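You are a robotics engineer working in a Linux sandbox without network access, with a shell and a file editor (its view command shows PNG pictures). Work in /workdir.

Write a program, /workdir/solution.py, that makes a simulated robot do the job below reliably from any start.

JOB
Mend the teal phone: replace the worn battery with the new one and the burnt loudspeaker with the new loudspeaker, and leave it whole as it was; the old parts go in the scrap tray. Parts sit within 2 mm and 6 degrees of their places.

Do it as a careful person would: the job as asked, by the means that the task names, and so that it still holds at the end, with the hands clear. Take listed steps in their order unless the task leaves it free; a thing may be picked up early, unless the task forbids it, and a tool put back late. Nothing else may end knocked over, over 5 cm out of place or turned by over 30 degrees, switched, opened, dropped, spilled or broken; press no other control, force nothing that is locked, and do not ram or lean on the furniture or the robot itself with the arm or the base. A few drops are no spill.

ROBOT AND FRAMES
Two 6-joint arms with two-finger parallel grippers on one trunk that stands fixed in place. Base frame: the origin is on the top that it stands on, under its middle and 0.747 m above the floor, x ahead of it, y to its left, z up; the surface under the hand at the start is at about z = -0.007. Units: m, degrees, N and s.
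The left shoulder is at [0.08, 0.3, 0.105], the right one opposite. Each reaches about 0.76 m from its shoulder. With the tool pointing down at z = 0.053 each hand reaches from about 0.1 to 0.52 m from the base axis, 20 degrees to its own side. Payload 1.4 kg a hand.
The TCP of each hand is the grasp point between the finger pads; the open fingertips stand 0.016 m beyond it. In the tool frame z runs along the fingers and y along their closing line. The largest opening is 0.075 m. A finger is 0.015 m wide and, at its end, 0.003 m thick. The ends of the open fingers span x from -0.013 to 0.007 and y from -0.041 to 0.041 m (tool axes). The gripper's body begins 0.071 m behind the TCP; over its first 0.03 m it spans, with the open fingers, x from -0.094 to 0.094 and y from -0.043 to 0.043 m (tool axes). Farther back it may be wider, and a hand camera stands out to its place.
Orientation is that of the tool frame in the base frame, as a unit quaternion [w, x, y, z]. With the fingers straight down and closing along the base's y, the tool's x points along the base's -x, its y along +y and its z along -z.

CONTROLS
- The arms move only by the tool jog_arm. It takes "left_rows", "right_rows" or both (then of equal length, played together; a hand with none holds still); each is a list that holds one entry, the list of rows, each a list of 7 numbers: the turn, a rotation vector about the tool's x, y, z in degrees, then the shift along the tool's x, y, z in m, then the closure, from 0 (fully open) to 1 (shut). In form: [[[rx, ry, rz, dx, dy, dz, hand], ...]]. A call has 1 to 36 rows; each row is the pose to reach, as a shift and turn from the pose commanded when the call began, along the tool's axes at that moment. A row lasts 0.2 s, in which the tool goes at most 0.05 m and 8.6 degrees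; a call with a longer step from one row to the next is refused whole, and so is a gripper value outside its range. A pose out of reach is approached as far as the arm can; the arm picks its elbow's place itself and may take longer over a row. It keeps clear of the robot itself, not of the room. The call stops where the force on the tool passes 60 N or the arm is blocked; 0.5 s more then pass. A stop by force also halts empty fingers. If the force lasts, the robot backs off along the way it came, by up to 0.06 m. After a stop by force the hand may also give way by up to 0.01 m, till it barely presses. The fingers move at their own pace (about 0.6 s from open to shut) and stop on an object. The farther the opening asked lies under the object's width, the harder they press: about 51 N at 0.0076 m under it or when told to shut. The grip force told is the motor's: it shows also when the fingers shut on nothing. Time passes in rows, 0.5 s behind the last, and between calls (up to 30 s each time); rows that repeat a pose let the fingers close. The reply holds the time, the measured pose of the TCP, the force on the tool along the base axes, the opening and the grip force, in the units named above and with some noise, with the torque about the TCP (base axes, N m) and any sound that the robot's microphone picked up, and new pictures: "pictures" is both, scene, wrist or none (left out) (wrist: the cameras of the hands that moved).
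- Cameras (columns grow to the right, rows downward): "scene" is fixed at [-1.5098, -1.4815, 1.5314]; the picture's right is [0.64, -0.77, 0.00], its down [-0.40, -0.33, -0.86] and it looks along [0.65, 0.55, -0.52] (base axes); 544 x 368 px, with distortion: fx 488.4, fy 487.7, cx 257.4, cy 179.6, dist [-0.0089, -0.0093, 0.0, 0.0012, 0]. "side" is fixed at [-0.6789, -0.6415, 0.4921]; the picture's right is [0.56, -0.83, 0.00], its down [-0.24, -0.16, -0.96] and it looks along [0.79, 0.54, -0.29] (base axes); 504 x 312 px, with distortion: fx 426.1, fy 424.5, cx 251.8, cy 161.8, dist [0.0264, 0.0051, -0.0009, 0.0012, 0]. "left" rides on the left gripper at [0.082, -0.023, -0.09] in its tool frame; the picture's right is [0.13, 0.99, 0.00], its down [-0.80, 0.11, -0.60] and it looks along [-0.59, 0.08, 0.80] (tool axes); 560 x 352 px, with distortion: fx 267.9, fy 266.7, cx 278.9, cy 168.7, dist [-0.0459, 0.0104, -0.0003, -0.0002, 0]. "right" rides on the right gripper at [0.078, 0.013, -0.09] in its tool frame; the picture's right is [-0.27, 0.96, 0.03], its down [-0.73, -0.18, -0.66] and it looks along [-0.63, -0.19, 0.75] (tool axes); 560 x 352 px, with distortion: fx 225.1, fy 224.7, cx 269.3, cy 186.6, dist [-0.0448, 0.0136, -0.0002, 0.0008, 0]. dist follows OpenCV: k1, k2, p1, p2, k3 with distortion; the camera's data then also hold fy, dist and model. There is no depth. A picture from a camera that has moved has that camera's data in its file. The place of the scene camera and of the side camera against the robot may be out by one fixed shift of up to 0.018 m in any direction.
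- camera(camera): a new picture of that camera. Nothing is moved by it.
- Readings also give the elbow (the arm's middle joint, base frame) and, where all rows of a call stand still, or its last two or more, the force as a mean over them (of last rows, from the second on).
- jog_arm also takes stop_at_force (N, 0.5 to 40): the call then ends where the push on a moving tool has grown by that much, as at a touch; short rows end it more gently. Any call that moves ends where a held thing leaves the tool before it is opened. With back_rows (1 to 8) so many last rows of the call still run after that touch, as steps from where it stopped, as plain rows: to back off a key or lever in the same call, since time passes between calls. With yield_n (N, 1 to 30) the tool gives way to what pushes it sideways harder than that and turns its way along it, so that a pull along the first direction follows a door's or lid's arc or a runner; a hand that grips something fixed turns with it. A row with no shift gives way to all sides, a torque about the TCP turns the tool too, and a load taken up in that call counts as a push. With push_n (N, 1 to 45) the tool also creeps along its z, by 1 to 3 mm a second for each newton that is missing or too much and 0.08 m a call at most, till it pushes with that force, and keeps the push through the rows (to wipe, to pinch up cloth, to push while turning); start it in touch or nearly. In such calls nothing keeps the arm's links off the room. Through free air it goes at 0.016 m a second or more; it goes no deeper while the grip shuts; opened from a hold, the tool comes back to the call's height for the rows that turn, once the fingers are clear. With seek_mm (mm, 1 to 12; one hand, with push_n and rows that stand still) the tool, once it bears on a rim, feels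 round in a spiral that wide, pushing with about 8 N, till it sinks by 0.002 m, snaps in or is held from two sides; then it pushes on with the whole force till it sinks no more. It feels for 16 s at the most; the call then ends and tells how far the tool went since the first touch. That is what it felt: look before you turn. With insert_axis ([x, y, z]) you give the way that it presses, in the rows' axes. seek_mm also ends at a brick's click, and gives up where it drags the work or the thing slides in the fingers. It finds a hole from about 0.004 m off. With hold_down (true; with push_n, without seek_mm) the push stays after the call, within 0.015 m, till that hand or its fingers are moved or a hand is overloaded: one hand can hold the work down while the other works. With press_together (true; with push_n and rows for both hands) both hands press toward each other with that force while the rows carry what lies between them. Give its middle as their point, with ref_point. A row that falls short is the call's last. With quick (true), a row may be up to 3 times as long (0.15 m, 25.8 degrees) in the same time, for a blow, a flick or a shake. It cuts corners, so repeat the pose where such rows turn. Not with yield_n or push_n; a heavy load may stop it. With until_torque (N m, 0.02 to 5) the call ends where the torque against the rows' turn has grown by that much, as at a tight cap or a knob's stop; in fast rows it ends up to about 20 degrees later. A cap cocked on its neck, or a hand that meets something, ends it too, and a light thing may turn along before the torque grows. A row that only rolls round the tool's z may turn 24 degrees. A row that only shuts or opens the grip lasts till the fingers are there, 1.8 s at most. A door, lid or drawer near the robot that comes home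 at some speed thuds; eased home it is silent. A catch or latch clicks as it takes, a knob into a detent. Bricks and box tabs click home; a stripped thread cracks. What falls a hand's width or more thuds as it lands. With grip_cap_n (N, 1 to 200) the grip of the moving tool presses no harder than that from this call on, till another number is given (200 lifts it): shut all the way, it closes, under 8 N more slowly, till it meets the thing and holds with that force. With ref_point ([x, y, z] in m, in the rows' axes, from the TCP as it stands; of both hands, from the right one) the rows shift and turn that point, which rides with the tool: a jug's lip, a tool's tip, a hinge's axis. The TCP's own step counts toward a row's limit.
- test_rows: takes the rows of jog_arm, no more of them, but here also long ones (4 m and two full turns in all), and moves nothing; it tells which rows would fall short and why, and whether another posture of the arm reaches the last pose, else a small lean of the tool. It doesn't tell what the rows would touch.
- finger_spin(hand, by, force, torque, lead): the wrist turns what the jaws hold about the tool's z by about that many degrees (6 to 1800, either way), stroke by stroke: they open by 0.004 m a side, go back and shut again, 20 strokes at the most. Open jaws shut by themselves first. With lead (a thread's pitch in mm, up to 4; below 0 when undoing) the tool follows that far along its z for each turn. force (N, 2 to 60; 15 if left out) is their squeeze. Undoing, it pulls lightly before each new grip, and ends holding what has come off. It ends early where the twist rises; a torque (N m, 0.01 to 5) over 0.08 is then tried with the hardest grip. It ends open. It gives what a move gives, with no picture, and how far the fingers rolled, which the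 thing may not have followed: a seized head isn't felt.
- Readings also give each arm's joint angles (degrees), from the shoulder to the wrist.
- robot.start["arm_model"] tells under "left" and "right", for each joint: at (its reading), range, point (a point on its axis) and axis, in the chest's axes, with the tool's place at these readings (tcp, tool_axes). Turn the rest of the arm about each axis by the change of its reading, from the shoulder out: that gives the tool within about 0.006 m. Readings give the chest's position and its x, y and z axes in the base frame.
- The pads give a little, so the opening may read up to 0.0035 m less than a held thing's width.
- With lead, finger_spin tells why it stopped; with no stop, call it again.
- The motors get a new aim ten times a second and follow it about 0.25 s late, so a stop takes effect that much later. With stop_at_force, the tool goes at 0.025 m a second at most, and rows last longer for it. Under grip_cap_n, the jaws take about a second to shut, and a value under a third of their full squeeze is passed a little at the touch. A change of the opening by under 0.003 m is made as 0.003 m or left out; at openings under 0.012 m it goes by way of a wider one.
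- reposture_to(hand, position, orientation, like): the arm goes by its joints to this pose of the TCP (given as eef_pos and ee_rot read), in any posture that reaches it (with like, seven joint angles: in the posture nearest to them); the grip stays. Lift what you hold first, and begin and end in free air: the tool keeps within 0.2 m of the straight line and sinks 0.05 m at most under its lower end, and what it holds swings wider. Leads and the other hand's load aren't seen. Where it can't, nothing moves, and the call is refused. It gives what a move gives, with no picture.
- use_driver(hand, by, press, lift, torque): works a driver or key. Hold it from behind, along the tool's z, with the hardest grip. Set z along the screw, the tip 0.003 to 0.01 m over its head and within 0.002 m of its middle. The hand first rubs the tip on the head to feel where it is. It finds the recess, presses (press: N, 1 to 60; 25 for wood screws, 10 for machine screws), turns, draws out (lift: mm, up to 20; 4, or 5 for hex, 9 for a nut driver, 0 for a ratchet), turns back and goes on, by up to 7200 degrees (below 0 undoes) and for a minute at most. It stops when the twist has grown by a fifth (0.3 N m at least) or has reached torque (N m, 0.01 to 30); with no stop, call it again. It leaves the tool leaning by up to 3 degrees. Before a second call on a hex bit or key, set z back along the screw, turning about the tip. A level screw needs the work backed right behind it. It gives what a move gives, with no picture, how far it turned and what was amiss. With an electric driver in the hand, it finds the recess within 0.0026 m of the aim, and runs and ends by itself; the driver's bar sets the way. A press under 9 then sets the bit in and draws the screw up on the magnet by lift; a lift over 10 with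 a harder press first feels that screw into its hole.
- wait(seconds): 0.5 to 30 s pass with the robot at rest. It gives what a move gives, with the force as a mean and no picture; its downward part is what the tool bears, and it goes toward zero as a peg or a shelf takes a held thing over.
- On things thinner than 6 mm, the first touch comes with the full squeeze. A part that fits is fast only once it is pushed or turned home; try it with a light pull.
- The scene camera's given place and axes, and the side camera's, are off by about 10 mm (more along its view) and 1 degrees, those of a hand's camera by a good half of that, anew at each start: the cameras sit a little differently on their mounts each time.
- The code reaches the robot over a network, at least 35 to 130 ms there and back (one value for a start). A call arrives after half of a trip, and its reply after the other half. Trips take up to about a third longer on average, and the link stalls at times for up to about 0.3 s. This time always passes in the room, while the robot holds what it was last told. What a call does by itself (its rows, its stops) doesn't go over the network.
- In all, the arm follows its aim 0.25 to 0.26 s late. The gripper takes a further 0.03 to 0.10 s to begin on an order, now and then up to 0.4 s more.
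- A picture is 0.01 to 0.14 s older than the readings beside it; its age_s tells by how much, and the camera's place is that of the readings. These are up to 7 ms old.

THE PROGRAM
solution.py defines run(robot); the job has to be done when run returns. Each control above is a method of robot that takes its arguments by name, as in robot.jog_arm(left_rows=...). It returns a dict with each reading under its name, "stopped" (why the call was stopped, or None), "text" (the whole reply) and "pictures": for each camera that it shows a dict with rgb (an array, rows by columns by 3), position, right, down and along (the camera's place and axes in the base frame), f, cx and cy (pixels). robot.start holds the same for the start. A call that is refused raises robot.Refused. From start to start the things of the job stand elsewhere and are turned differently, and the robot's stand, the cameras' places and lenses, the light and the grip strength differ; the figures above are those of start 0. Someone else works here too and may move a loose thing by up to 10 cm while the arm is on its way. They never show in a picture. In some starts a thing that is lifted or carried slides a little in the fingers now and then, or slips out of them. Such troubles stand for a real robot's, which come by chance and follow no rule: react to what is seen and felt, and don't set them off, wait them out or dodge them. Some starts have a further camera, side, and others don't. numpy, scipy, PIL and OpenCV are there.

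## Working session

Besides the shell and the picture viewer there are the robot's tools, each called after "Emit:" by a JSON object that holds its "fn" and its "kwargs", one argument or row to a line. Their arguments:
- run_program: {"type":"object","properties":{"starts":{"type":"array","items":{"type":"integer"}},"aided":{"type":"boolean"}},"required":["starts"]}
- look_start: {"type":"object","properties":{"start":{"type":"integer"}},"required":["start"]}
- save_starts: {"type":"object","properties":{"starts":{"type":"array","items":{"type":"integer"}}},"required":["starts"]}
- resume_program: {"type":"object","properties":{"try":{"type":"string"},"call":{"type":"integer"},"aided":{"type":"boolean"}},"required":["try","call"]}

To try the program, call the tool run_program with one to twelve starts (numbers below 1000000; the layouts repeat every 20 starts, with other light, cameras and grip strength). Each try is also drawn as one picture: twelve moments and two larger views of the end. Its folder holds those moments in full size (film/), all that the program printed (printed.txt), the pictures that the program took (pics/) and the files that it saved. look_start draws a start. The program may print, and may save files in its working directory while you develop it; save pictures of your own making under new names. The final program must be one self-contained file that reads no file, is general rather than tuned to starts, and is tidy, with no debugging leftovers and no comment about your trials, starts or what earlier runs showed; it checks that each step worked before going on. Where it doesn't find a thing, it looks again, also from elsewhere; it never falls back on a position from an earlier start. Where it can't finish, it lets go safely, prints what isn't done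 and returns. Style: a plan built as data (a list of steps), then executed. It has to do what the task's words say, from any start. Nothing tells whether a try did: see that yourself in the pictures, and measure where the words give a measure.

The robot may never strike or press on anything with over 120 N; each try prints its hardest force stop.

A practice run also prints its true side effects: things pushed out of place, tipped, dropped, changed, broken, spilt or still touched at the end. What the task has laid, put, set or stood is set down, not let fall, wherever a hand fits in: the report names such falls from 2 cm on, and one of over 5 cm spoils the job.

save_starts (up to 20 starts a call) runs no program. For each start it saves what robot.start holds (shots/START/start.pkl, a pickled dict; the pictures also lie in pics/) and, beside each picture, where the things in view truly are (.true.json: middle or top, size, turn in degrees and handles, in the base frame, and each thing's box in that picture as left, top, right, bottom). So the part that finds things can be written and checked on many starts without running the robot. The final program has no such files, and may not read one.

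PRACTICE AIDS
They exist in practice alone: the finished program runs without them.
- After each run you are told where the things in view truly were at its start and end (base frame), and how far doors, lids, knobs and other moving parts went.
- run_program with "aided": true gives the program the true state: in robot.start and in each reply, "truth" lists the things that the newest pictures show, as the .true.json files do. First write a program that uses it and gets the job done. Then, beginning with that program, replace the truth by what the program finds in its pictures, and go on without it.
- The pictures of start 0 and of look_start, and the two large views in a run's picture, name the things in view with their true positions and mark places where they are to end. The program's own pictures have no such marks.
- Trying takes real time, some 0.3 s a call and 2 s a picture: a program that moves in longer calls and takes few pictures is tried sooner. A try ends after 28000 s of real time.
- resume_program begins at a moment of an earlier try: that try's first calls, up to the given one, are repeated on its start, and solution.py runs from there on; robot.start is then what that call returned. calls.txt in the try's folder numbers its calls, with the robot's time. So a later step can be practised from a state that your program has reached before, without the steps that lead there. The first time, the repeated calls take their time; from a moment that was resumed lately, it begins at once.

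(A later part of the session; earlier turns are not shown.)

```bash
cd /workdir && cat src/b_model.py src/c_vision.py
```

```text
# ---------------------------------------------------------------------------- drawings of the things

Face = namedtuple("Face", "points colour weight")

# Rounded slabs, back to front: x, y, length, width, corner radius, top, thickness, colour, edge weight.
SLABS = {
    "holder": [
        (0, 0, 163.3, 96, 7.4, -33.9, 6, (75, 84, 82), 1)],
    "frame": [
        (0, 0, 131, 61.3, 8.3, -8.2, 1.5, (38, 44, 44), 1),
        (0, 0, 127, 57.5, 6.5, -6.2, 2, (48, 53, 52), 0),
        (-52.55, 13.25, 16.15, 21.6, 2, -5.05, 1.1, (49, 83, 55), 1),
        (-56.95, 5.9, 6.65, 8.1, 0.2, -3.3, 1.7, (100, 110, 106), 1),
        (-52, 17.5, 8, 8, 4, -3.3, 1.7, (85, 92, 85), 1),
        (37.75, 16.85, 15.45, 14.3, 1.4, -5.5, 0.7, (32, 52, 38), 1),
        (44.5, -7.25, 29.55, 33.1, 1.4, -5.1, 1.1, (42, 70, 44), 1),
        (37.75, 16.45, 11.5, 10.55, 0.2, -3.7, 1.4, (91, 101, 94), 1),
        (54.15, -12.6, 6.55, 10.3, 0.2, -3.8, 1.3, (30, 34, 32), 1),
        (42.55, -8.65, 13.4, 19.15, 0.2, -3.5, 1.6, (120, 76, 44), 1),
        (53.5, 16.35, 9.45, 9.45, 0.4, -3.6, 2.6, (85, 94, 88), 1),
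        (53.7, 16.45, 8.4, 8.4, 4.2, -3.6, 0, (22, 26, 27), 1)],
    "shell": [
        (0, 0, 131, 61.45, 8.3, 0, 8.2, (30, 92, 88), 1),
        (54.35, 16.6, 15.6, 15.4, 4.7, 0, 0, (28, 32, 31), 1)],
    "upper cover": [
        (0, 27.4, 28, 1, 0.2, -1, 4, (30, 37, 42), 0),
        (0, -27.4, 28, 1, 0.2, -1, 4, (30, 37, 42), 0),
        (0, 0, 38.5, 55.85, 3, 0, 0.9, (36, 43, 48), 1),
        (-3, -2.5, 15, 13, 5.5, 0, 0, (115, 90, 72), 0.3),
        (-7.6, 17.65, 6.8, 6.8, 0.1, 0, 0, (105, 116, 113), 1),
        (-7.6, 17.65, 4.4, 4.4, 0.1, 0, 0, (65, 72, 70), 0),
        (8.2, -18.4, 6.8, 6.8, 0.1, 0, 0, (105, 116, 113), 1),
        (8.2, -18.4, 4.4, 4.4, 0.1, 0, 0, (65, 72, 70), 0)],
    "lower cover": [
        (0, 27.4, 10, 1, 0.2, -1, 4, (30, 37, 42), 0),
        (0, -27.4, 10, 1, 0.2, -1, 4, (30, 37, 42), 0),
        (0, 0, 19.9, 55.85, 3, 0, 0.9, (42, 50, 56), 1),
        (0, -11.5, 11, 19, 0.1, 0, 0, (30, 34, 34), 0)] + [
        (0, -4.6 - 1.97 * bar, 8.8, 0.8, 0.1, 0, 0, (85, 92, 92), 0.3) for bar in range(8)],
    "worn battery": [
        (0, 0, 63, 49.6, 1.1, 0, 3.8, (100, 110, 108), 1),
        (29.3, 0, 4.4, 48.8, 0.3, 0, 0, (115, 102, 25), 1),
        (-20.6, -14.2, 10.5, 10.5, 0.1, 0, 0, (60, 66, 66), 0.3)],
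    "burnt speaker": [
        (0, 0, 13.45, 21.4, 1.6, 0, 4, (84, 68, 46), 1),
        (0, 1.5, 9.15, 13.45, 0.1, 0, 0, (55, 42, 29), 1),
        (0, 1.5, 5.85, 9.65, 0.1, 0, 0, (35, 38, 35), 1),
        (2.7, -8.35, 2.95, 1.95, 0.1, 0, 0, (129, 116, 65), 1),
        (-2.7, -8.35, 2.95, 1.95, 0.1, 0, 0, (129, 116, 65), 1)],
}
SEATS = {"shell": (0, 0, 0), "upper cover": (42.5, 0, -1.25), "lower cover": (-52.6, 0, -1.25),
         "worn battery": (-6.8, 0, -2.5), "burnt speaker": (-52.6, -11.5, -2.2)}
FINGER = np.array([[-6, 26, 78.8], [-6.01, 22.84, 63.8], [-6.17, 7.34, 27.08], [-5.94, 2.71, 0],
                   [-6.13, 0, 0], [6.25, -0.72, 1.57], [57.84, 2.87, 57], [80, 4, 80.8]])


def subdivide(corners, pitch):
    """A closed outline with no segment longer than pitch."""
    return np.vstack([np.linspace(a, b, int(norm(b - a) / pitch) + 1, endpoint=False)
                      for a, b in zip(corners, np.roll(corners, -1, 0))])


def slab_faces(x, y, length, width, radius, top, thickness, colour, weight):
    corners = []
    for quarter, (sx, sy) in enumerate([(1, 1), (-1, 1), (-1, -1), (1, -1)]):
        for a in np.linspace(quarter, quarter + 1, 2 + int(1.5 * np.sqrt(radius))) * np.pi / 2:
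            corners.append([x + sx * (length / 2 - radius + 1e-3) + radius * np.cos(a),
                            y + sy * (width / 2 - radius + 1e-3) + radius * np.sin(a), top])
    rim, colour = subdivide(np.array(corners), np.clip(max(length, width) / 16, 1.5, 4)), np.float32(colour)
    wall = [Face(np.vstack([rim, rim - [0, 0, thickness]]), 0.5 * colour, None)] if thickness else []
    return wall + [Face(rim, colour, weight)]


@lru_cache(None)
def drawing(name):
    return [face for slab in SLABS[name] for face in slab_faces(*slab)]


def placed(faces, T, scale=1.0):
    return [face._replace(points=apply(T, face.points * scale)) for face in faces]


def finger_faces(gap):
    rim = subdivide(FINGER + [0, gap / 2, 0], 2.5)
    front, colour = np.vstack([FINGER[:5], [-6, 0, FINGER[0, 2]]]), np.float32((30, 35, 38))
    return [Face(points * [1, side, 1], colour, weight)
            for side in (1, -1) for points, weight in ((front, 0), (rim, 1.0 * (rim[:, 2] < 55)))]


# ------------------------------------------------------------------------------------------ vision

OPPONENT = np.float32([[0.3, 0.5, 0.2], [0.8, -0.8, 0], [-0.35, -0.35, 0.7]])
FINE = 4


def blur(image, sigma):
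    return cv2.GaussianBlur(image, (0, 0), sigma)


def gradients(image, sigma):
    """Gradients of brightness and hue: rows by columns by direction by channel."""
    smooth = blur(image, sigma) @ OPPONENT.T
    return np.stack([cv2.Sobel(smooth, -1, 1, 0), cv2.Sobel(smooth, -1, 0, 1)], 2) * np.float32(sigma / 8)


def sample(image, uv):
    return cv2.remap(image, uv.astype(np.float32), None, cv2.INTER_LINEAR, borderMode=cv2.BORDER_REPLICATE)


def nearest(image, uv):
    """Pixel values at uv, zero outside the picture."""
    padded = np.pad(image, [(1, 1), (1, 1)] + [(0, 0)] * (image.ndim - 2))
    at = np.clip(np.rint(uv) + 1, 0, [image.shape[1] + 1, image.shape[0] + 1]).astype(int)
    return padded[at[..., 1], at[..., 0]]


class View:
    """One picture of a hand camera."""

    def __init__(self, picture):
        self.image = picture["rgb"].astype(np.float32)
        self.size = np.array(self.image.shape[1::-1])
        self.focal = np.array([picture["f"], picture.get("fy", picture["f"])])
        self.centre = np.array([picture["cx"], picture["cy"]])
        self.distortion = picture.get("dist", [0] * 5)
        pixels = cv2.resize(self.image, None, fx=0.125, fy=0.125, interpolation=cv2.INTER_AREA).reshape(-1, 3)
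        tint = pixels[:, 1:].max(1) - pixels[:, 0]
        self.mat = np.median(pixels[tint >= np.percentile(tint, 75)], 0)
        self.edge_maps = {}

    def project(self, points):
        xy = np.clip(points[..., :2] / np.maximum(points[..., 2:], 5), -2.5, 2.5)
        x, y = xy[..., 0], xy[..., 1]
        r = x * x + y * y
        k1, k2, p1, p2, k3 = self.distortion
        radial = 1 + r * (k1 + r * (k2 + r * k3))
        return np.stack([x * radial + 2 * p1 * x * y + p2 * (r + 2 * x * x),
                         y * radial + 2 * p2 * x * y + p1 * (r + 2 * y * y)], -1) * self.focal + self.centre

    def shows(self, uv, margin=3):
        return ((uv > margin) & (uv < self.size - 1 - margin)).all(-1)

    def edges(self, sigma):
        """Gradients whose length tends to 1 on clear edges."""
        if sigma not in self.edge_maps:
            g = gradients(self.image, sigma)
            strength = np.sqrt((g * g).sum((2, 3), keepdims=True))
            self.edge_maps[sigma] = g / (strength + 1.5 * np.median(strength) + 0.01 * self.image.mean())
        return self.edge_maps[sigma]


class Sketch:
    """Faces (in camera axes, back to front) drawn as the camera would see them, around those sought."""

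    def __init__(self, view, behind, sought, before, margin):
        self.view, self.faces = view, behind + sought + before
        outlines = [view.project(face.points) for face in self.faces]
        own = range(len(behind), len(behind) + len(sought))
        extent = np.vstack([outlines[i] for i in own])
        self.corner = np.clip(extent.min(0) - margin, 0, view.size - 8).astype(int)
        width, height = np.clip(extent.max(0) + margin, self.corner + 8, view.size).astype(int) - self.corner
        self.labels = np.zeros((height * FINE, width * FINE), np.uint8)
        for i, (face, uv) in enumerate(zip(self.faces, outlines)):
            polygon = np.rint(((uv - self.corner + 0.5) * FINE - 0.5) * 16).astype(np.int32)
            cv2.fillPoly(self.labels, [cv2.convexHull(polygon) if face.weight is None else polygon], i + 1, shift=4)
        palette = np.zeros((256, 1, 3), np.uint8)
        palette[:len(self.faces) + 1, 0] = [view.mat] + [face.colour for face in self.faces]
        self.image = np.float32(cv2.resize(cv2.LUT(cv2.merge([self.labels] * 3), palette), (width, height),
                                           interpolation=cv2.INTER_AREA))
        self.collect_edges(own, outlines)

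    def collect_edges(self, own, outlines):
        """Keeps the points of the sought outlines that nothing hides, with their normals in the picture."""
        rows = []
        for i in own:
            points, _, weight = self.faces[i]
            if weight is not None and np.any(weight):
                along = np.roll(outlines[i], -1, 0) - outlines[i]
                length = norm(along, axis=1) + 1e-9
                rows.append(np.c_[(points + np.roll(points, -1, 0)) / 2, along[:, 1] / length, -along[:, 0] / length,
                                  weight * np.minimum(length / 4, 1), np.full(len(points), i + 1)])
        rows = np.vstack(rows)
        uv = self.view.project(rows[:, :3])
        labels = self.labels[FINE // 2::FINE, FINE // 2::FINE]
        front, around = (nearest(cv2.dilate(labels, np.ones((n, n))), uv - self.corner) for n in (3, 7))
        keep = self.view.shows(uv) & (front == rows[:, 6]) & (around <= own[-1] + 1) & (rows[:, 5] > 0.1)
        self.points, self.normals, self.weights, self.uv = rows[keep, :3], rows[keep, 3:5], rows[keep, 5], uv[keep]
        self.share = self.weights.sum() / rows[:, 5].sum()
        self.ids = rows[keep, 6].astype(int) - 1 - own[0]  # DEV

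    def agreement(self, moves, sigma):
        """How well the picture's edges match the drawn ones (at most 1) for each move of the edge points."""
        drawn = nearest(gradients(self.image, np.hypot(sigma, 0.8)), self.uv - self.corner).reshape(-1, 6)
        strength = norm(drawn, axis=1)
        weights = self.weights / (strength + 3)
        seen = nearest(self.view.edges(sigma), self.uv + moves).reshape(len(moves), -1)
        return seen @ np.float32(drawn * weights[:, None]).ravel() / (weights @ strength + 1)

    def recoloured(self):
        """The drawing with each face in the shades that the picture has there."""
        (x, y), (height, width) = self.corner, self.image.shape[:2]
        real, image, covers = self.view.image[y:y + height, x:x + width], self.image.copy(), []
        coarse = self.labels[FINE // 2::FINE, FINE // 2::FINE]
        for label in np.unique(coarse):
            left, top, w, h = cv2.boundingRect(cv2.dilate(np.uint8(coarse == label), np.ones((3, 3))))
            mask = np.uint8(self.labels[top * FINE:(top + h) * FINE, left * FINE:(left + w) * FINE] == label) * 240
            cover = cv2.resize(mask, (w, h), interpolation=cv2.INTER_AREA) / np.float32(240)
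            covers.append((np.s_[top:top + h, left:left + w], cv2.merge([cover] * 3)))
        for power in (3, 1, 1):
            rest = real - blur(image, 0.8)
            for box, cover in covers:
                trust = blur(cover, 0.8) ** power
                image[box] += cover * cv2.blur(rest[box] * trust, (15, 15)) / (cv2.blur(trust, (15, 15)) + 0.003)
        return blur(image, 0.8)

    def offsets(self, reach):
        """How far along its normal each edge lies from where it is drawn, and how sure that is."""
        def profile(image, uv, half):
            across = np.arange(-half, half + 0.1, 0.5)[:, None] * self.normals[:, None]
            values = sum(sample(image, (uv + k * self.normals[:, ::-1] * [1, -1])[:, None] + across) for k in (-1, 0, 1))
            return (values[:, 2:] - values[:, :-2]) / 3

        drawn = profile(self.recoloured(), self.uv - self.corner, 2.5)
        taper = np.hanning(drawn.shape[1] + 2)[1:-1]
        seen = np.lib.stride_tricks.sliding_window_view(profile(self.view.image, self.uv, 2.5 + reach), len(taper), 1)
        drawn = drawn.transpose(0, 2, 1)[:, None]
        energy = (drawn ** 2 * taper).sum((2, 3))
        match = (seen * drawn * taper).sum((2, 3)) / np.sqrt(energy * ((seen ** 2 * taper).sum((2, 3)) + 0.2 * energy) + 1e-6)
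        best, each = np.clip(match.argmax(1), 1, match.shape[1] - 2), np.arange(len(match))
        low, peak, high = (match[each, best + k] for k in (-1, 0, 1))
        offset = (best + np.clip(0.5 * (low - high) / np.minimum(low - 2 * peak + high, -1e-6), -1, 1)) / 2 - reach
        sure = np.clip(peak / 0.9, 0, 1) ** 4 * (peak >= np.maximum(low, high)) * energy[:, 0] / (energy[:, 0] + 100)
        return offset, sure * self.weights


Fit = namedtuple("Fit", "change covariance score share")


def fit(view, layers, prior):
    """Finds the change of a thing's pose and scale that makes its drawing match the picture.

    layers(change) gives the faces behind it, its own and those before it; prior is the change's covariance.
    """
    def draw(change, margin):
        behind, sought, before = layers(change)
        sketch = Sketch(view, behind, sought, before, margin)
        corners = np.vstack([face.points for face in sought if face.weight is not None])
        closest = ((sketch.points[:, None] - corners) ** 2).sum(2).argmin(1)

        def where(d):
            moved = layers(change + d)[1]
            return view.project(np.vstack([face.points for face in moved if face.weight is not None])[closest])
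        return sketch, slope(where, len(change))

    change, root, limit = np.zeros(len(prior)), np.linalg.cholesky(prior), np.inf
    nothing = Fit(change, prior, 0.0, 0.0)
    while limit > 2:
        sketch, J = draw(change, 12)
        if len(J) < 8:
            return nothing
        _, sizes, ways = np.linalg.svd(J.reshape(-1, len(change)) @ root / np.sqrt(len(J)), full_matrices=False)
        spans, step = np.minimum(3.5 * sizes, limit), 1.0
        while np.prod(2 * (spans // step) + 1) * len(J) > 1.5e6:
            step *= 1.26
        grid = np.stack(np.meshgrid(*[np.arange(-n, n + 1) * step / (size + 1e-9)
                                      for n, size in zip(spans // step, sizes)]), -1).reshape(-1, len(change))
        trials = grid @ ways @ root.T
        strain = (np.linalg.solve(root, (change + trials).T) ** 2).sum(0)
        scores = sketch.agreement(np.tensordot(trials, J, (1, 2)), max(1.0, round(0.7 * step, 1)))
        change, limit = change + trials[(scores - 0.004 * strain).argmax()], 1.5 * step
    stiffness = inv(prior)
    for reach in (3, 2, 1.5, 1.5):
        sketch, J = draw(change, 8)
        if len(J) < 8:
            return nothing
        offset, sure = sketch.offsets(reach)
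        J, step = np.einsum("na,nak->nk", sketch.normals, J), np.zeros(len(change))
        for width in np.geomspace(reach, 0.5, 6):
            weighted = J.T * sure / (1 + ((offset - J @ step) / width) ** 2) / 0.5 ** 2
            covariance = inv(weighted @ J + stiffness)
            step = covariance @ (weighted @ offset - stiffness @ change)
        change = change + step
    view.last = sketch, offset, sure, offset - J @ step  # DEV
    return Fit(change, covariance, sketch.agreement((J @ step)[None, :, None] * sketch.normals, 1.0)[0], sketch.share)
```

```bash
cd /workdir && cat dev/lib.py dev/cal.py dev/t2.py dev/t3.py
```

```text
import glob,pickle,sys,time
for f in sorted(glob.glob('/workdir/src/[a-z]_*.py')): exec(compile(open(f).read(),f,'exec'))
np.set_printoptions(suppress=True,linewidth=200,precision=2)
f2=lambda a:' '.join('%6.2f'%x for x in a)
def overlay(view,sc=3,both=True):
    sk,off,sure,res=view.last;(x,y),(h,w)=sk.corner,sk.image.shape[:2]
    up=lambda im:cv2.resize((255*(np.clip(im[...,::-1],0,255)/255.)**.65).astype(np.uint8),None,fx=sc,fy=sc,interpolation=cv2.INTER_CUBIC)
    im=up(view.image[y:y+h,x:x+w])
    for p,s,r in zip(sk.uv-sk.corner,sure/sk.weights,res):
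        cv2.circle(im,tuple(np.round(((p+.5)*sc-.5)*16).astype(int)),18,(0,255,0) if s>.2 and abs(r)<.4 else (0,0,255) if s>.2 else (255,0,255),-1,cv2.LINE_AA,4)
    return np.hstack([im[::-1,::-1],up(sk.recoloured())[::-1,::-1]]) if both else im[::-1,::-1]
def tile(ims,cols,out='/workdir/pics/m.png'):
    rows=[]
    for i in range(0,len(ims),cols):
        r=ims[i:i+cols];H=max(a.shape[0] for a in r);rows.append(np.hstack([np.pad(a,((0,H-a.shape[0]),(0,2),(0,0))) for a in r]))
    W=max(a.shape[1] for a in rows);cv2.imwrite(out,np.vstack([np.pad(a,((0,2),(0,W-a.shape[1]),(0,0))) for a in rows]))
from lib import *
import lib
# obs: dict(view, names, A, before, behind, seated(bool), s)
def build(o):
    F=[];own=[]
    for n in o['names']:
        off=np.array(SEATS.get(n,(0,0,0)) if o.get('seated') else (0,0,0),float)
        for k,sl in enumerate(SLABS[n]):
            fs=slab_faces(*sl);F+=placed(fs,shift(*off));own+=[(n,k,off)]*len(fs)
    return F,own
def calibrate(obs,sig,iters=4,first=(2,2,2,1,1,1),colours=True):
    keys=[(n,k) for n in dict.fromkeys(n for o in obs for n in o['names']) for k in range(len(SLABS[n]))];ix={k:i*6 for i,k in enumerate(keys)};N=6*len(keys)
    g0=np.array([SLABS[n][k][:6] for n,k in keys],float).ravel();g=g0.copy();S=np.array([sig(n,k) for n,k in keys],float).ravel()+1e-4
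    for it in range(iters):
        H=np.diag(S**-2.);b=(g0-g)/S**2;sc=[];rs=[];col={}
        for n,k in keys:
            if SLABS[n][k][6]==0:
                base=max(j for j in range(k) if SLABS[n][j][6]>0);r=np.zeros(N);r[ix[n,k]+5]=1;r[ix[n,base]+5]=-1;H+=np.outer(r,r)*1e6;b-=r*(r@g)*1e6
        for o in obs:
            F,own=build(o);v=o['view'];s=o.get('s',1.)
            r=fit(v,lambda c:(o.get('behind',[]),placed(F,o['A']@twist(c),s),o['before']),np.diag(first if it==0 else o.get('sig',[.3,.3,.5,.4,.4,.3]))**2.)
            sk,off,sure,res=v.last;o['A']=A=o['A']@twist(r.change);sc.append(r.score);o['score']=r.score
            if r.score<0.3: continue
            P=sk.points;D=np.einsum('na,nak->nk',sk.normals,slope(lambda d:v.project(P+A[:3,:3]@d),3));Q=apply(inv(A),P)
            B=np.c_[D,np.radians(np.cross(Q,D))];J=np.zeros((len(P),N))
            for i,f in enumerate(sk.ids):
                n,k,of=own[f];cx,cy,lx,ly,rr,z=SLABS[n][k][:6];q=Q[i,:2]/s-of[:2]-[cx,cy];sg=np.sign(q);e=np.maximum(abs(q)-[lx/2-rr,ly/2-rr],0);nn=e*sg/(norm(e)+1e-9)
                J[i,ix[n,k]:ix[n,k]+6]=s*np.array([D[i,0],D[i,1],D[i,0]*sg[0]/2,D[i,1]*sg[1]/2,D[i,:2]@(nn-sg) if e.min()>0.05*rr else 0,D[i,2]])
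            w=np.sqrt(sure/(1+(res/(1.0 if it<2 else .6))**2))/0.5*o.get('w',1);Jw=J*w[:,None];Bw=B*w[:,None]
            Pj=Jw-Bw@np.linalg.lstsq(Bw,Jw,rcond=None)[0];H+=Pj.T@Pj;b+=Pj.T@(res*w);rs.append(np.sqrt((w*w*res*res).sum()/(w*w).sum()))
            if colours and it==iters-1:
                lab=sk.labels[2::4,2::4];im=v.image[sk.corner[1]:,sk.corner[0]:][:lab.shape[0],:lab.shape[1]]
                for f,(n,k,_) in enumerate(own):
                    m=cv2.erode(np.uint8(lab==f+1+len(o.get('behind',[]))),np.ones((3,3)))>0
                    if m.sum()>3:col.setdefault((n,k,F[f].weight is None),[]).append(np.median(im[m],0))
        g=g+np.linalg.solve(H,b);sd=np.sqrt(np.diag(inv(H)))
        for n,k in keys:
            x=g[ix[n,k]:ix[n,k]+6];x[4]=np.clip(x[4],0.05,min(x[2:4])/2);SLABS[n][k]=(*map(float,x),*SLABS[n][k][6:])
        drawing.cache_clear();print('iter',it,'score',np.mean(sc).round(3),'min',np.min(sc).round(2),'rms',np.mean(rs).round(3))
    for n,k in keys:
        c=lambda w:tuple(np.median(col[n,k,w],0).round().astype(int).tolist()) if (n,k,w) in col else None
        print('%-14s'%n,k,tuple(round(x,2) for x in SLABS[n][k][:7]),c(False),c(True),'sd',' '.join('%.2f'%x for x in sd[ix[n,k]:ix[n,k]+6]))
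def save_model():
    import re
    s=open('/workdir/src/b_model.py').read();a=s.index('SLABS = {');b=s.index('\n}\n',a)
    num=lambda x:('%.2f'%(round(x*20)/20+0.)).rstrip('0').rstrip('.')
    t='SLABS = {\n'+'\n'.join('    "%s": [\n'%n+',\n'.join('        ('+', '.join(map(num,sl[:7]))+', %s, %s)'%(tuple(sl[7]),num(sl[8])) for sl in v)+'],' for n,v in SLABS.items())
    open('/workdir/src/b_model.py','w').write(s[:a]+t+s[b:])
from cal import *
obs=[]
def add(run,names,sel):
    L=[e for e in pickle.load(open(f'runs/{run}/log.pkl','rb')) if 'A' in e]
    for e in L[sel]: obs.append(dict(view=View(e['o']['pictures']['left']),names=names,A=e['A'],seated=True,before=placed(finger_faces(e['gap']*1e3),e['M']@TCP_TO_HAND)))
add('013_start0',['holder','frame','worn battery','burnt speaker'],slice(None))
add('011_start0',['holder','frame','worn battery','upper cover','lower cover'],slice(None))
add('010_start0',['holder','frame','shell'],slice(0,14,3))
def sig(n,k):
    s=[1,1,1,1,1 if SLABS[n][k][4]>.5 else 0,1]
    if (n,k)==('shell',0): s=[0,0,1,0,1,0]
    if (n,k)==('frame',0): s=[0,0,1,1,1,1]
    if SLABS[n][k][1]==0: s[1]=0
    if n=='holder':s[0]=0
    return s
calibrate(obs,sig,5,first=(3,3,3,1.5,1.5,1))
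print(f2([o['score'] for o in obs]))
tile([overlay(obs[i]['view'],2.5,False) for i in(1,6,14,19,22,29)],3)
pickle.dump(SLABS,open('dev/slabs1.pkl','wb'))
from lib import *
out=[]
for run in('014_start0','015_start0'):
  for e in pickle.load(open(f'runs/{run}/log.pkl','rb')):
    if 'A' not in e or e['gap']>.05: continue
    F=drawing('holder')+drawing('frame')+placed(drawing('burnt speaker'),shift(*SEATS['burnt speaker']))
    v=View(e['o']['pictures']['left']);M=e['M']@TCP_TO_HAND;fg=placed(finger_faces(e['gap']*1e3),M);B=M@shift(0,0,2.5)
    rb=fit(v,lambda c:(placed(F,e['A']),placed(drawing('worn battery'),B@twist(c)),fg),np.diag([1,1,1,1,1,1.])**2);B=B@twist(rb.change)
    r=fit(v,lambda c:([],placed(F,e['A']@twist(c)),placed(drawing('worn battery'),B)+fg),np.diag([1,1,1,.6,.6,.6])**2);A=e['A']@twist(r.change)
    T=flat(350,38,33.5,-10)@inv(A)@M;out.append((e['q'],e['cq'],inverse(T,1,e['q']),rb.change,untwist(inv(A@shift(*SEATS['worn battery']))@B),r.score,rb.score))
pickle.dump(out,open('dev/t3.pkl','wb'))
```

```bash
cd /workdir && cat dev/base1.py dev/exp0.py
```

```text
import numpy as np, pickle, os
from scipy.spatial.transform import Rotation as Rot
np.set_printoptions(suppress=True,linewidth=200)
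def quat(q): return Rot.from_quat([q[1],q[2],q[3],q[0]]).as_matrix()
DOWN=np.diag([-1.,1,-1])
def Rz(d):
    c,s=np.cos(np.radians(d)),np.sin(np.radians(d));return np.array([[c,-s,0],[s,c,0],[0,0,1]])
def Ry(d):
    c,s=np.cos(np.radians(d)),np.sin(np.radians(d));return np.array([[c,0,s],[0,1,0],[-s,0,c]])
def Rx(d):
    c,s=np.cos(np.radians(d)),np.sin(np.radians(d));return np.array([[1,0,0],[0,c,-s],[0,s,c]])
def rv(R): return Rot.from_matrix(R).as_rotvec(degrees=True)
def fk(q,s,jac=False):
    A=[];O=[]
    p=np.array([0.06,0.3*s,0.105]);A.append([0,0,-s]);O.append(p)
    R=Rz(-s*q[0]);p=p+R@[0.02,0,0];A.append(R[:,1]);O.append(p)
    R=R@Ry(q[1]);p=p+R@[0,0,0.264];A.append(R[:,1]);O.append(p)
    R=R@Ry(q[2]);p=p+R@[-0.06,0,0.245];A.append(R[:,1]);O.append(p)
    R=R@Ry(q[3]);p=p+R@[0,0,0.0736];A.append(-s*R[:,0]);O.append(p)
    R=R@Rx(-s*(q[4]-90));A.append(-s*R[:,2]);O.append(p)
    R=R@Rz(-s*q[5]);p=p+R@[0.044,0,0.1667]
    if not jac: return p,R
    A=np.array(A,float);O=np.array(O)
    return p,R,np.vstack([np.radians(np.cross(A,p-O).T),A.T]),O[2]
def ik(p,R,s,q):
    q=np.array(q,float)
    for i in range(30):
        p2,R2,J,_=fk(q,s,True);e=np.r_[p-p2,rv(R@R2.T)]
        d=np.linalg.solve(J,e);q+=d*min(1,15/(abs(d).max()+1e-9))
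        if abs(d).max()<1e-5:break
    return q
def readq(o,n):
    s=1 if n=='left' else -1
    q=np.delete(o[n+'_joint angles'],2).astype(float)
    p,R,J,el=fk(q,s,True)
    A=np.vstack([np.eye(6)/0.03,J[:3]/1e-4,J[3:]/0.04]);b=np.r_[np.zeros(6),(o[n+'_eef_pos']-p)/1e-4,rv(quat(o[n+'_ee_rot'])@R.T)/0.04]
    return q+np.linalg.lstsq(A,b,rcond=None)[0]
LOG=[]
class Arm:
    def __init__(s,robot,name):
        s.r=robot;s.n=name;s.s=1 if name=='left' else -1;s.read(robot.start);s.cq=s.q.copy();s.g=0
    def read(s,o):
        s.o=o;s.q=readq(o,s.n);s.p,s.R=fk(s.q,s.s);s.f=np.array(o[s.n+'_wrist_force']);s.gap=o[s.n+'_finger_gap']
    def play(s,qs,g=None,tag='',**k):
        cp,cR=fk(s.cq,s.s)
        if g is not None:s.g=g
        rows=[]
        for q in qs:
            p,R=fk(q,s.s);rows.append([*map(float,rv(cR.T@R)),*map(float,cR.T@(p-cp)),float(s.g)])
        o=s.r.jog_arm(**{s.n+'_rows':[rows]},**k);s.cq=np.array(qs[-1]);s.read(o)
        extra={k:v for k,v in o.items() if not k.startswith(('left_','right_','chest','time','text','truth','pict')) and 'allow' not in k and v is not None}
        print(tag,s.n,'t',o['time_s'],'p',np.round(s.p*1e3,1),'dq',np.round(s.q-s.cq,2),'F',s.f,'gap',s.gap,o[s.n+'_gripper_force'],extra or '')
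        LOG.append(dict(tag=tag,o=o,n=s.n,cq=s.cq.copy(),q=s.q.copy(),gap=s.gap))
        return o
    def go(s,p=None,R=None,g=None,v=0.035,w=7,hold=0,tag='',**k):
        cp,cR=fk(s.cq,s.s)
        p=cp if p is None else np.array(p,float);R=cR if R is None else R
        r=rv(R@cR.T);n=max(1,int(np.ceil(max(np.linalg.norm(p-cp)/v,np.linalg.norm(r)/w))))
        qs=[];q=s.cq
        for i in range(n):
            t=(i+1)/n;q=ik(cp+(p-cp)*t,Rot.from_rotvec(r*t,degrees=True).as_matrix()@cR,s.s,q);qs.append(q)
            assert q[3]<88,q
        return s.play(qs+[q]*hold,g,tag,**k)
    def shot(s,tag=''):
        o=s.r.camera(camera=s.n);LOG.append(dict(tag=tag,o=o,n=s.n,cq=s.cq.copy(),q=s.q.copy(),gap=s.gap));return o
def dump(): pickle.dump(LOG,open('log.pkl','wb'))
import sys;sys.path.insert(0,'/workdir/dev')
from vis0 import *
DB=np.array([0.45,1.4,1.0,1.3,0.9,0.95]);CB=np.array([0.45,0,0,0.2,0.15,0.12])
W=pose(Rz(-10),(350,38,33.5))
def FK(q,s=1):
    p,R=fk(q,s);return pose(R,p*1e3)
def IK(T,q,s=1): return ik(T[:3,3]/1e3,T[:3,:3],s,q)
f2=lambda a:' '.join('%6.2f'%x for x in a)
class X(Arm):
    off=np.array([-0.37,1.77,-2.0,2.7,1.75,0]);shell=True
    def true_q(s): return s.q+s.off+CB*np.clip(s.q-s.cq,-DB*1.2,DB*1.2)
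    def tool(s): return FK(s.true_q(),s.s)
    def play(s,*a,**k):
        o=Arm.play(s,*a,**k);LOG[-1].update(off=s.off.copy(),g=s.g,M=getattr(s,'M',None));return o
    def view(s,tag=''):
        v=View(s.shot(tag)['pictures'][s.n],s.q,s.s);LOG[-1].update(off=s.off.copy(),g=s.g,M=getattr(s,'M',None),tq=s.true_q());return v
    def resume(s,run,call):
        e=pickle.load(open(f'/workdir/runs/{run}/log.pkl','rb'))[call];s.cq=e['cq'];s.off=e['off'];s.g=e['g'];s.M=e['M']
    def calib(s):
        v=View(s.r.start['pictures'][s.n],s.q,s.s);x,d=fit_mount(v,FV,s.gap*1e3);s.M=twist(x)@inv(v.mount)
    def move(s,T,v=30,g=None,tag='',hold=0,**k):
        T0=s.tool();r=rv(T[:3,:3]@T0[:3,:3].T);d=T[:3,3]-T0[:3,3];n=max(1,int(np.ceil(max(np.linalg.norm(d)/v,np.linalg.norm(r)/5))))
        q=s.true_q();lead=s.cq-(q-s.off);qs=[]
        for i in range(n):
            t=(i+1)/n;q2=IK(pose(Rot.from_rotvec(r*t,degrees=True).as_matrix()@T0[:3,:3],T0[:3,3]+d*t),q,s.s)
            lead=DB*(1+CB)*np.clip((q2-q)*n/0.12,-1,1)
            if i==0: qs.append(q-s.off+lead*0.7)
            q=q2;qs.append(q-s.off+lead);assert qs[-1][3]<88
        o=s.play(qs+[qs[-1]]*hold,g,tag,**k);print('    err',f2(s.tool()[:3,3]-T[:3,3]),'|',f2(s.true_q()-q));return o
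    def look(s,tag='look',span=0):
        v=s.view(tag);A=s.M@inv(s.tool())@W;m=finger_mask(v,s.M,s.gap*1e3);eye=inv(A)[:3,3]
        P,T=rrect(0.2,0,163.3,96,7.8,-34.4,(30,16,3));ok=~hidden(P,eye,(0,0,131,62,8,0,-10),2);S=[(P[ok],T[ok])]
        if s.shell: S+=[rrect(0,0,131,61.3,9,0,(30,14,4)),rrect(54,16.35,15.4,15.2,5,0,(3,3,1))]
        S+=getattr(s,'extra',[])
        P=np.vstack([a for a,b in S]);T=np.vstack([b for a,b in S])
        A=coarse(v,A,P,T,span or 4,1 if span else .5,[-2,0,2],m);ok=~masked(v,m,v.project(tf(A,P)))
        def model(x):
            B=A@twist(x);return tf(B,P[ok]),T[ok]@B[:3,:3].T
        x,d=fit(v,model,np.zeros(6),[3,3,3,.5,.5,.5],[4,3,2,1.5]);A=A@twist(x);Tt=W@inv(A)@s.M
        print('  look',f2(vec(inv(A)@s.M@pose(DOWN))),'| jump',f2(Tt[:3,3]-s.tool()[:3,3]),d['good'].mean().round(2))
        s.off=s.off+IK(Tt,s.q,s.s)-s.true_q();LOG[-1].update(off=s.off.copy(),A=A);return v
def at(x,y,z,yaw=0,pitch=0,F=W): return F@pose(Rz(yaw)@Ry(pitch)@DOWN,(x,y,z))@pose(p=(0,0,-14))
AM=np.array([0.72,1.8,-1.25,1.8,1.2,1.2]);RD=np.array([0.18,0.55,0.3,0.3,0.35,0.45]);C0=np.array([0,0.4,0.1,0,0,0])
def fine(L,T,n=4,tol=0.4,look=True):
    c=None
    for i in range(n):
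        e=IK(T,L.q,L.s)-L.true_q();ep=T[:3,3]-L.tool()[:3,3];print('   fine err',f2(ep),'|',f2(e))
        if abs(ep).max()<tol and i>0: break
        if c is None: c=L.q+e-C0+RD*np.clip(e/0.1,-1,1)
        else:
            c=np.where(e*last>0,c+e,L.q+e-C0+RD*np.clip(e/0.1,-1,1)*0.8)
        last=e
        L.play([c+AM*k for k in(1,-1,1,-1,1,-1,.7,-.4,0)],tag='fine',quick=True)
        if look:L.look()

BAT=rrect(-7.2,0,63,50,1,-2.5,(20,14,0));_k=BAT[0][:,0]<20;BAT=(BAT[0][_k],BAT[1][_k])
def G(mm): return 1-mm/75.2
def pull(L,n=14):
    p,R=fk(L.cq,L.s);z=L.p[2]
    for i in range(n):
        o=L.go(p+[0,0,0.003*(i+1)],tag='pull')
        if L.p[2]>z+0.005:break
def putdown(L,x,y,z=-39):
    L.move(at(x,y,25));L.view();L.move(at(x,y,z+8));L.move(at(x,y,z-2),v=3)
    L.play([L.cq]*2,G(L.gap*1e3+10),'open');L.move(at(x,y,30));L.view()
INS=[rrect(44.4,-7.2,30,33.6,2,-5.5,(8,8,0)),rrect(43,-8.4,14,19.4,.1,-4.8,(6,6,0)),rrect(-53,13,16,22.4,2,-5.5,(6,8,0))]
def truth(L,names):
    o=L.r.camera(camera=L.n)
    print('   truth',[(t['name'],t.get('centre'),t['yaw'],t.get('tilt'),t.get('foot_top_z')) for t in o['truth'] if t['name'] in names])
KP=np.array([2.2,2.2,1.2,0.55,0.55,0.3])
def press(L,Fs,dz=3,dith=0.7):
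    p,R,J,_=fk(L.q,L.s,True);e=np.linalg.solve(J,[0,0,-1e-3,0,0,0])
    c=L.q-C0+RD*np.sign(e)*(abs(e)>0.02)
    for i,F in enumerate(Fs):
        cc=c+e*dz+np.degrees(J[:3].T)@[0,0,-F]/KP
        o=L.play([cc+AM*k*dith for k in(1,-1,1,-1,.7,-.4,0,0)],tag=f'press{F}',quick=True);L.look()
        if o.get('heard'):return True
KP=np.array([1.4,1.4,1.4,0.175,0.175,0.175])
def rel(L,T0): return f2(vec(inv(W)@L.tool()@inv(T0)@W@pose(p=(inv(W)@T0)[:3,3]))-np.r_[(inv(W)@T0)[:3,3],0,0,0])
def press(L,Fs,T0,dz=1.5,dith=0.7):
    p,R,J,_=fk(L.q,L.s,True);e=np.linalg.solve(J,[0,0,-1e-3,0,0,0])
    c=L.q-C0+RD*np.sign(e)*(abs(e)>0.02)
    for i,F in enumerate(Fs):
        cc=c+e*dz+np.degrees(J[:3].T)@[0,0,-F]/KP
        o=L.play([cc+AM*k*dith for k in(1,-1,1,-1,.7,-.4,0,0)],tag=f'press{F}',quick=True);L.look()
        print('## press',F,rel(L,T0),L.f,o.get('heard') or '')
        if o.get('heard'):break
    L.play([c]*2);return o.get('heard')
def pull(L):
    p,R,J,_=fk(L.q,L.s,True);z=L.p[2];e=np.linalg.solve(J,[0,0,1e-3,0,0,0]);c=L.q-C0
    for F in(2,4,6,8,10,12,14,17,20):
        o=L.play([c+e*6+np.degrees(J[:3].T)@[0,0,F]/KP*[1,1,1,0,0,0]],tag='pull',quick=True)
        if L.p[2]>z+0.003 or o.get('heard'):break
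    print('## pull',F,o.get('heard'),f2((L.p-p)*1e3))
```

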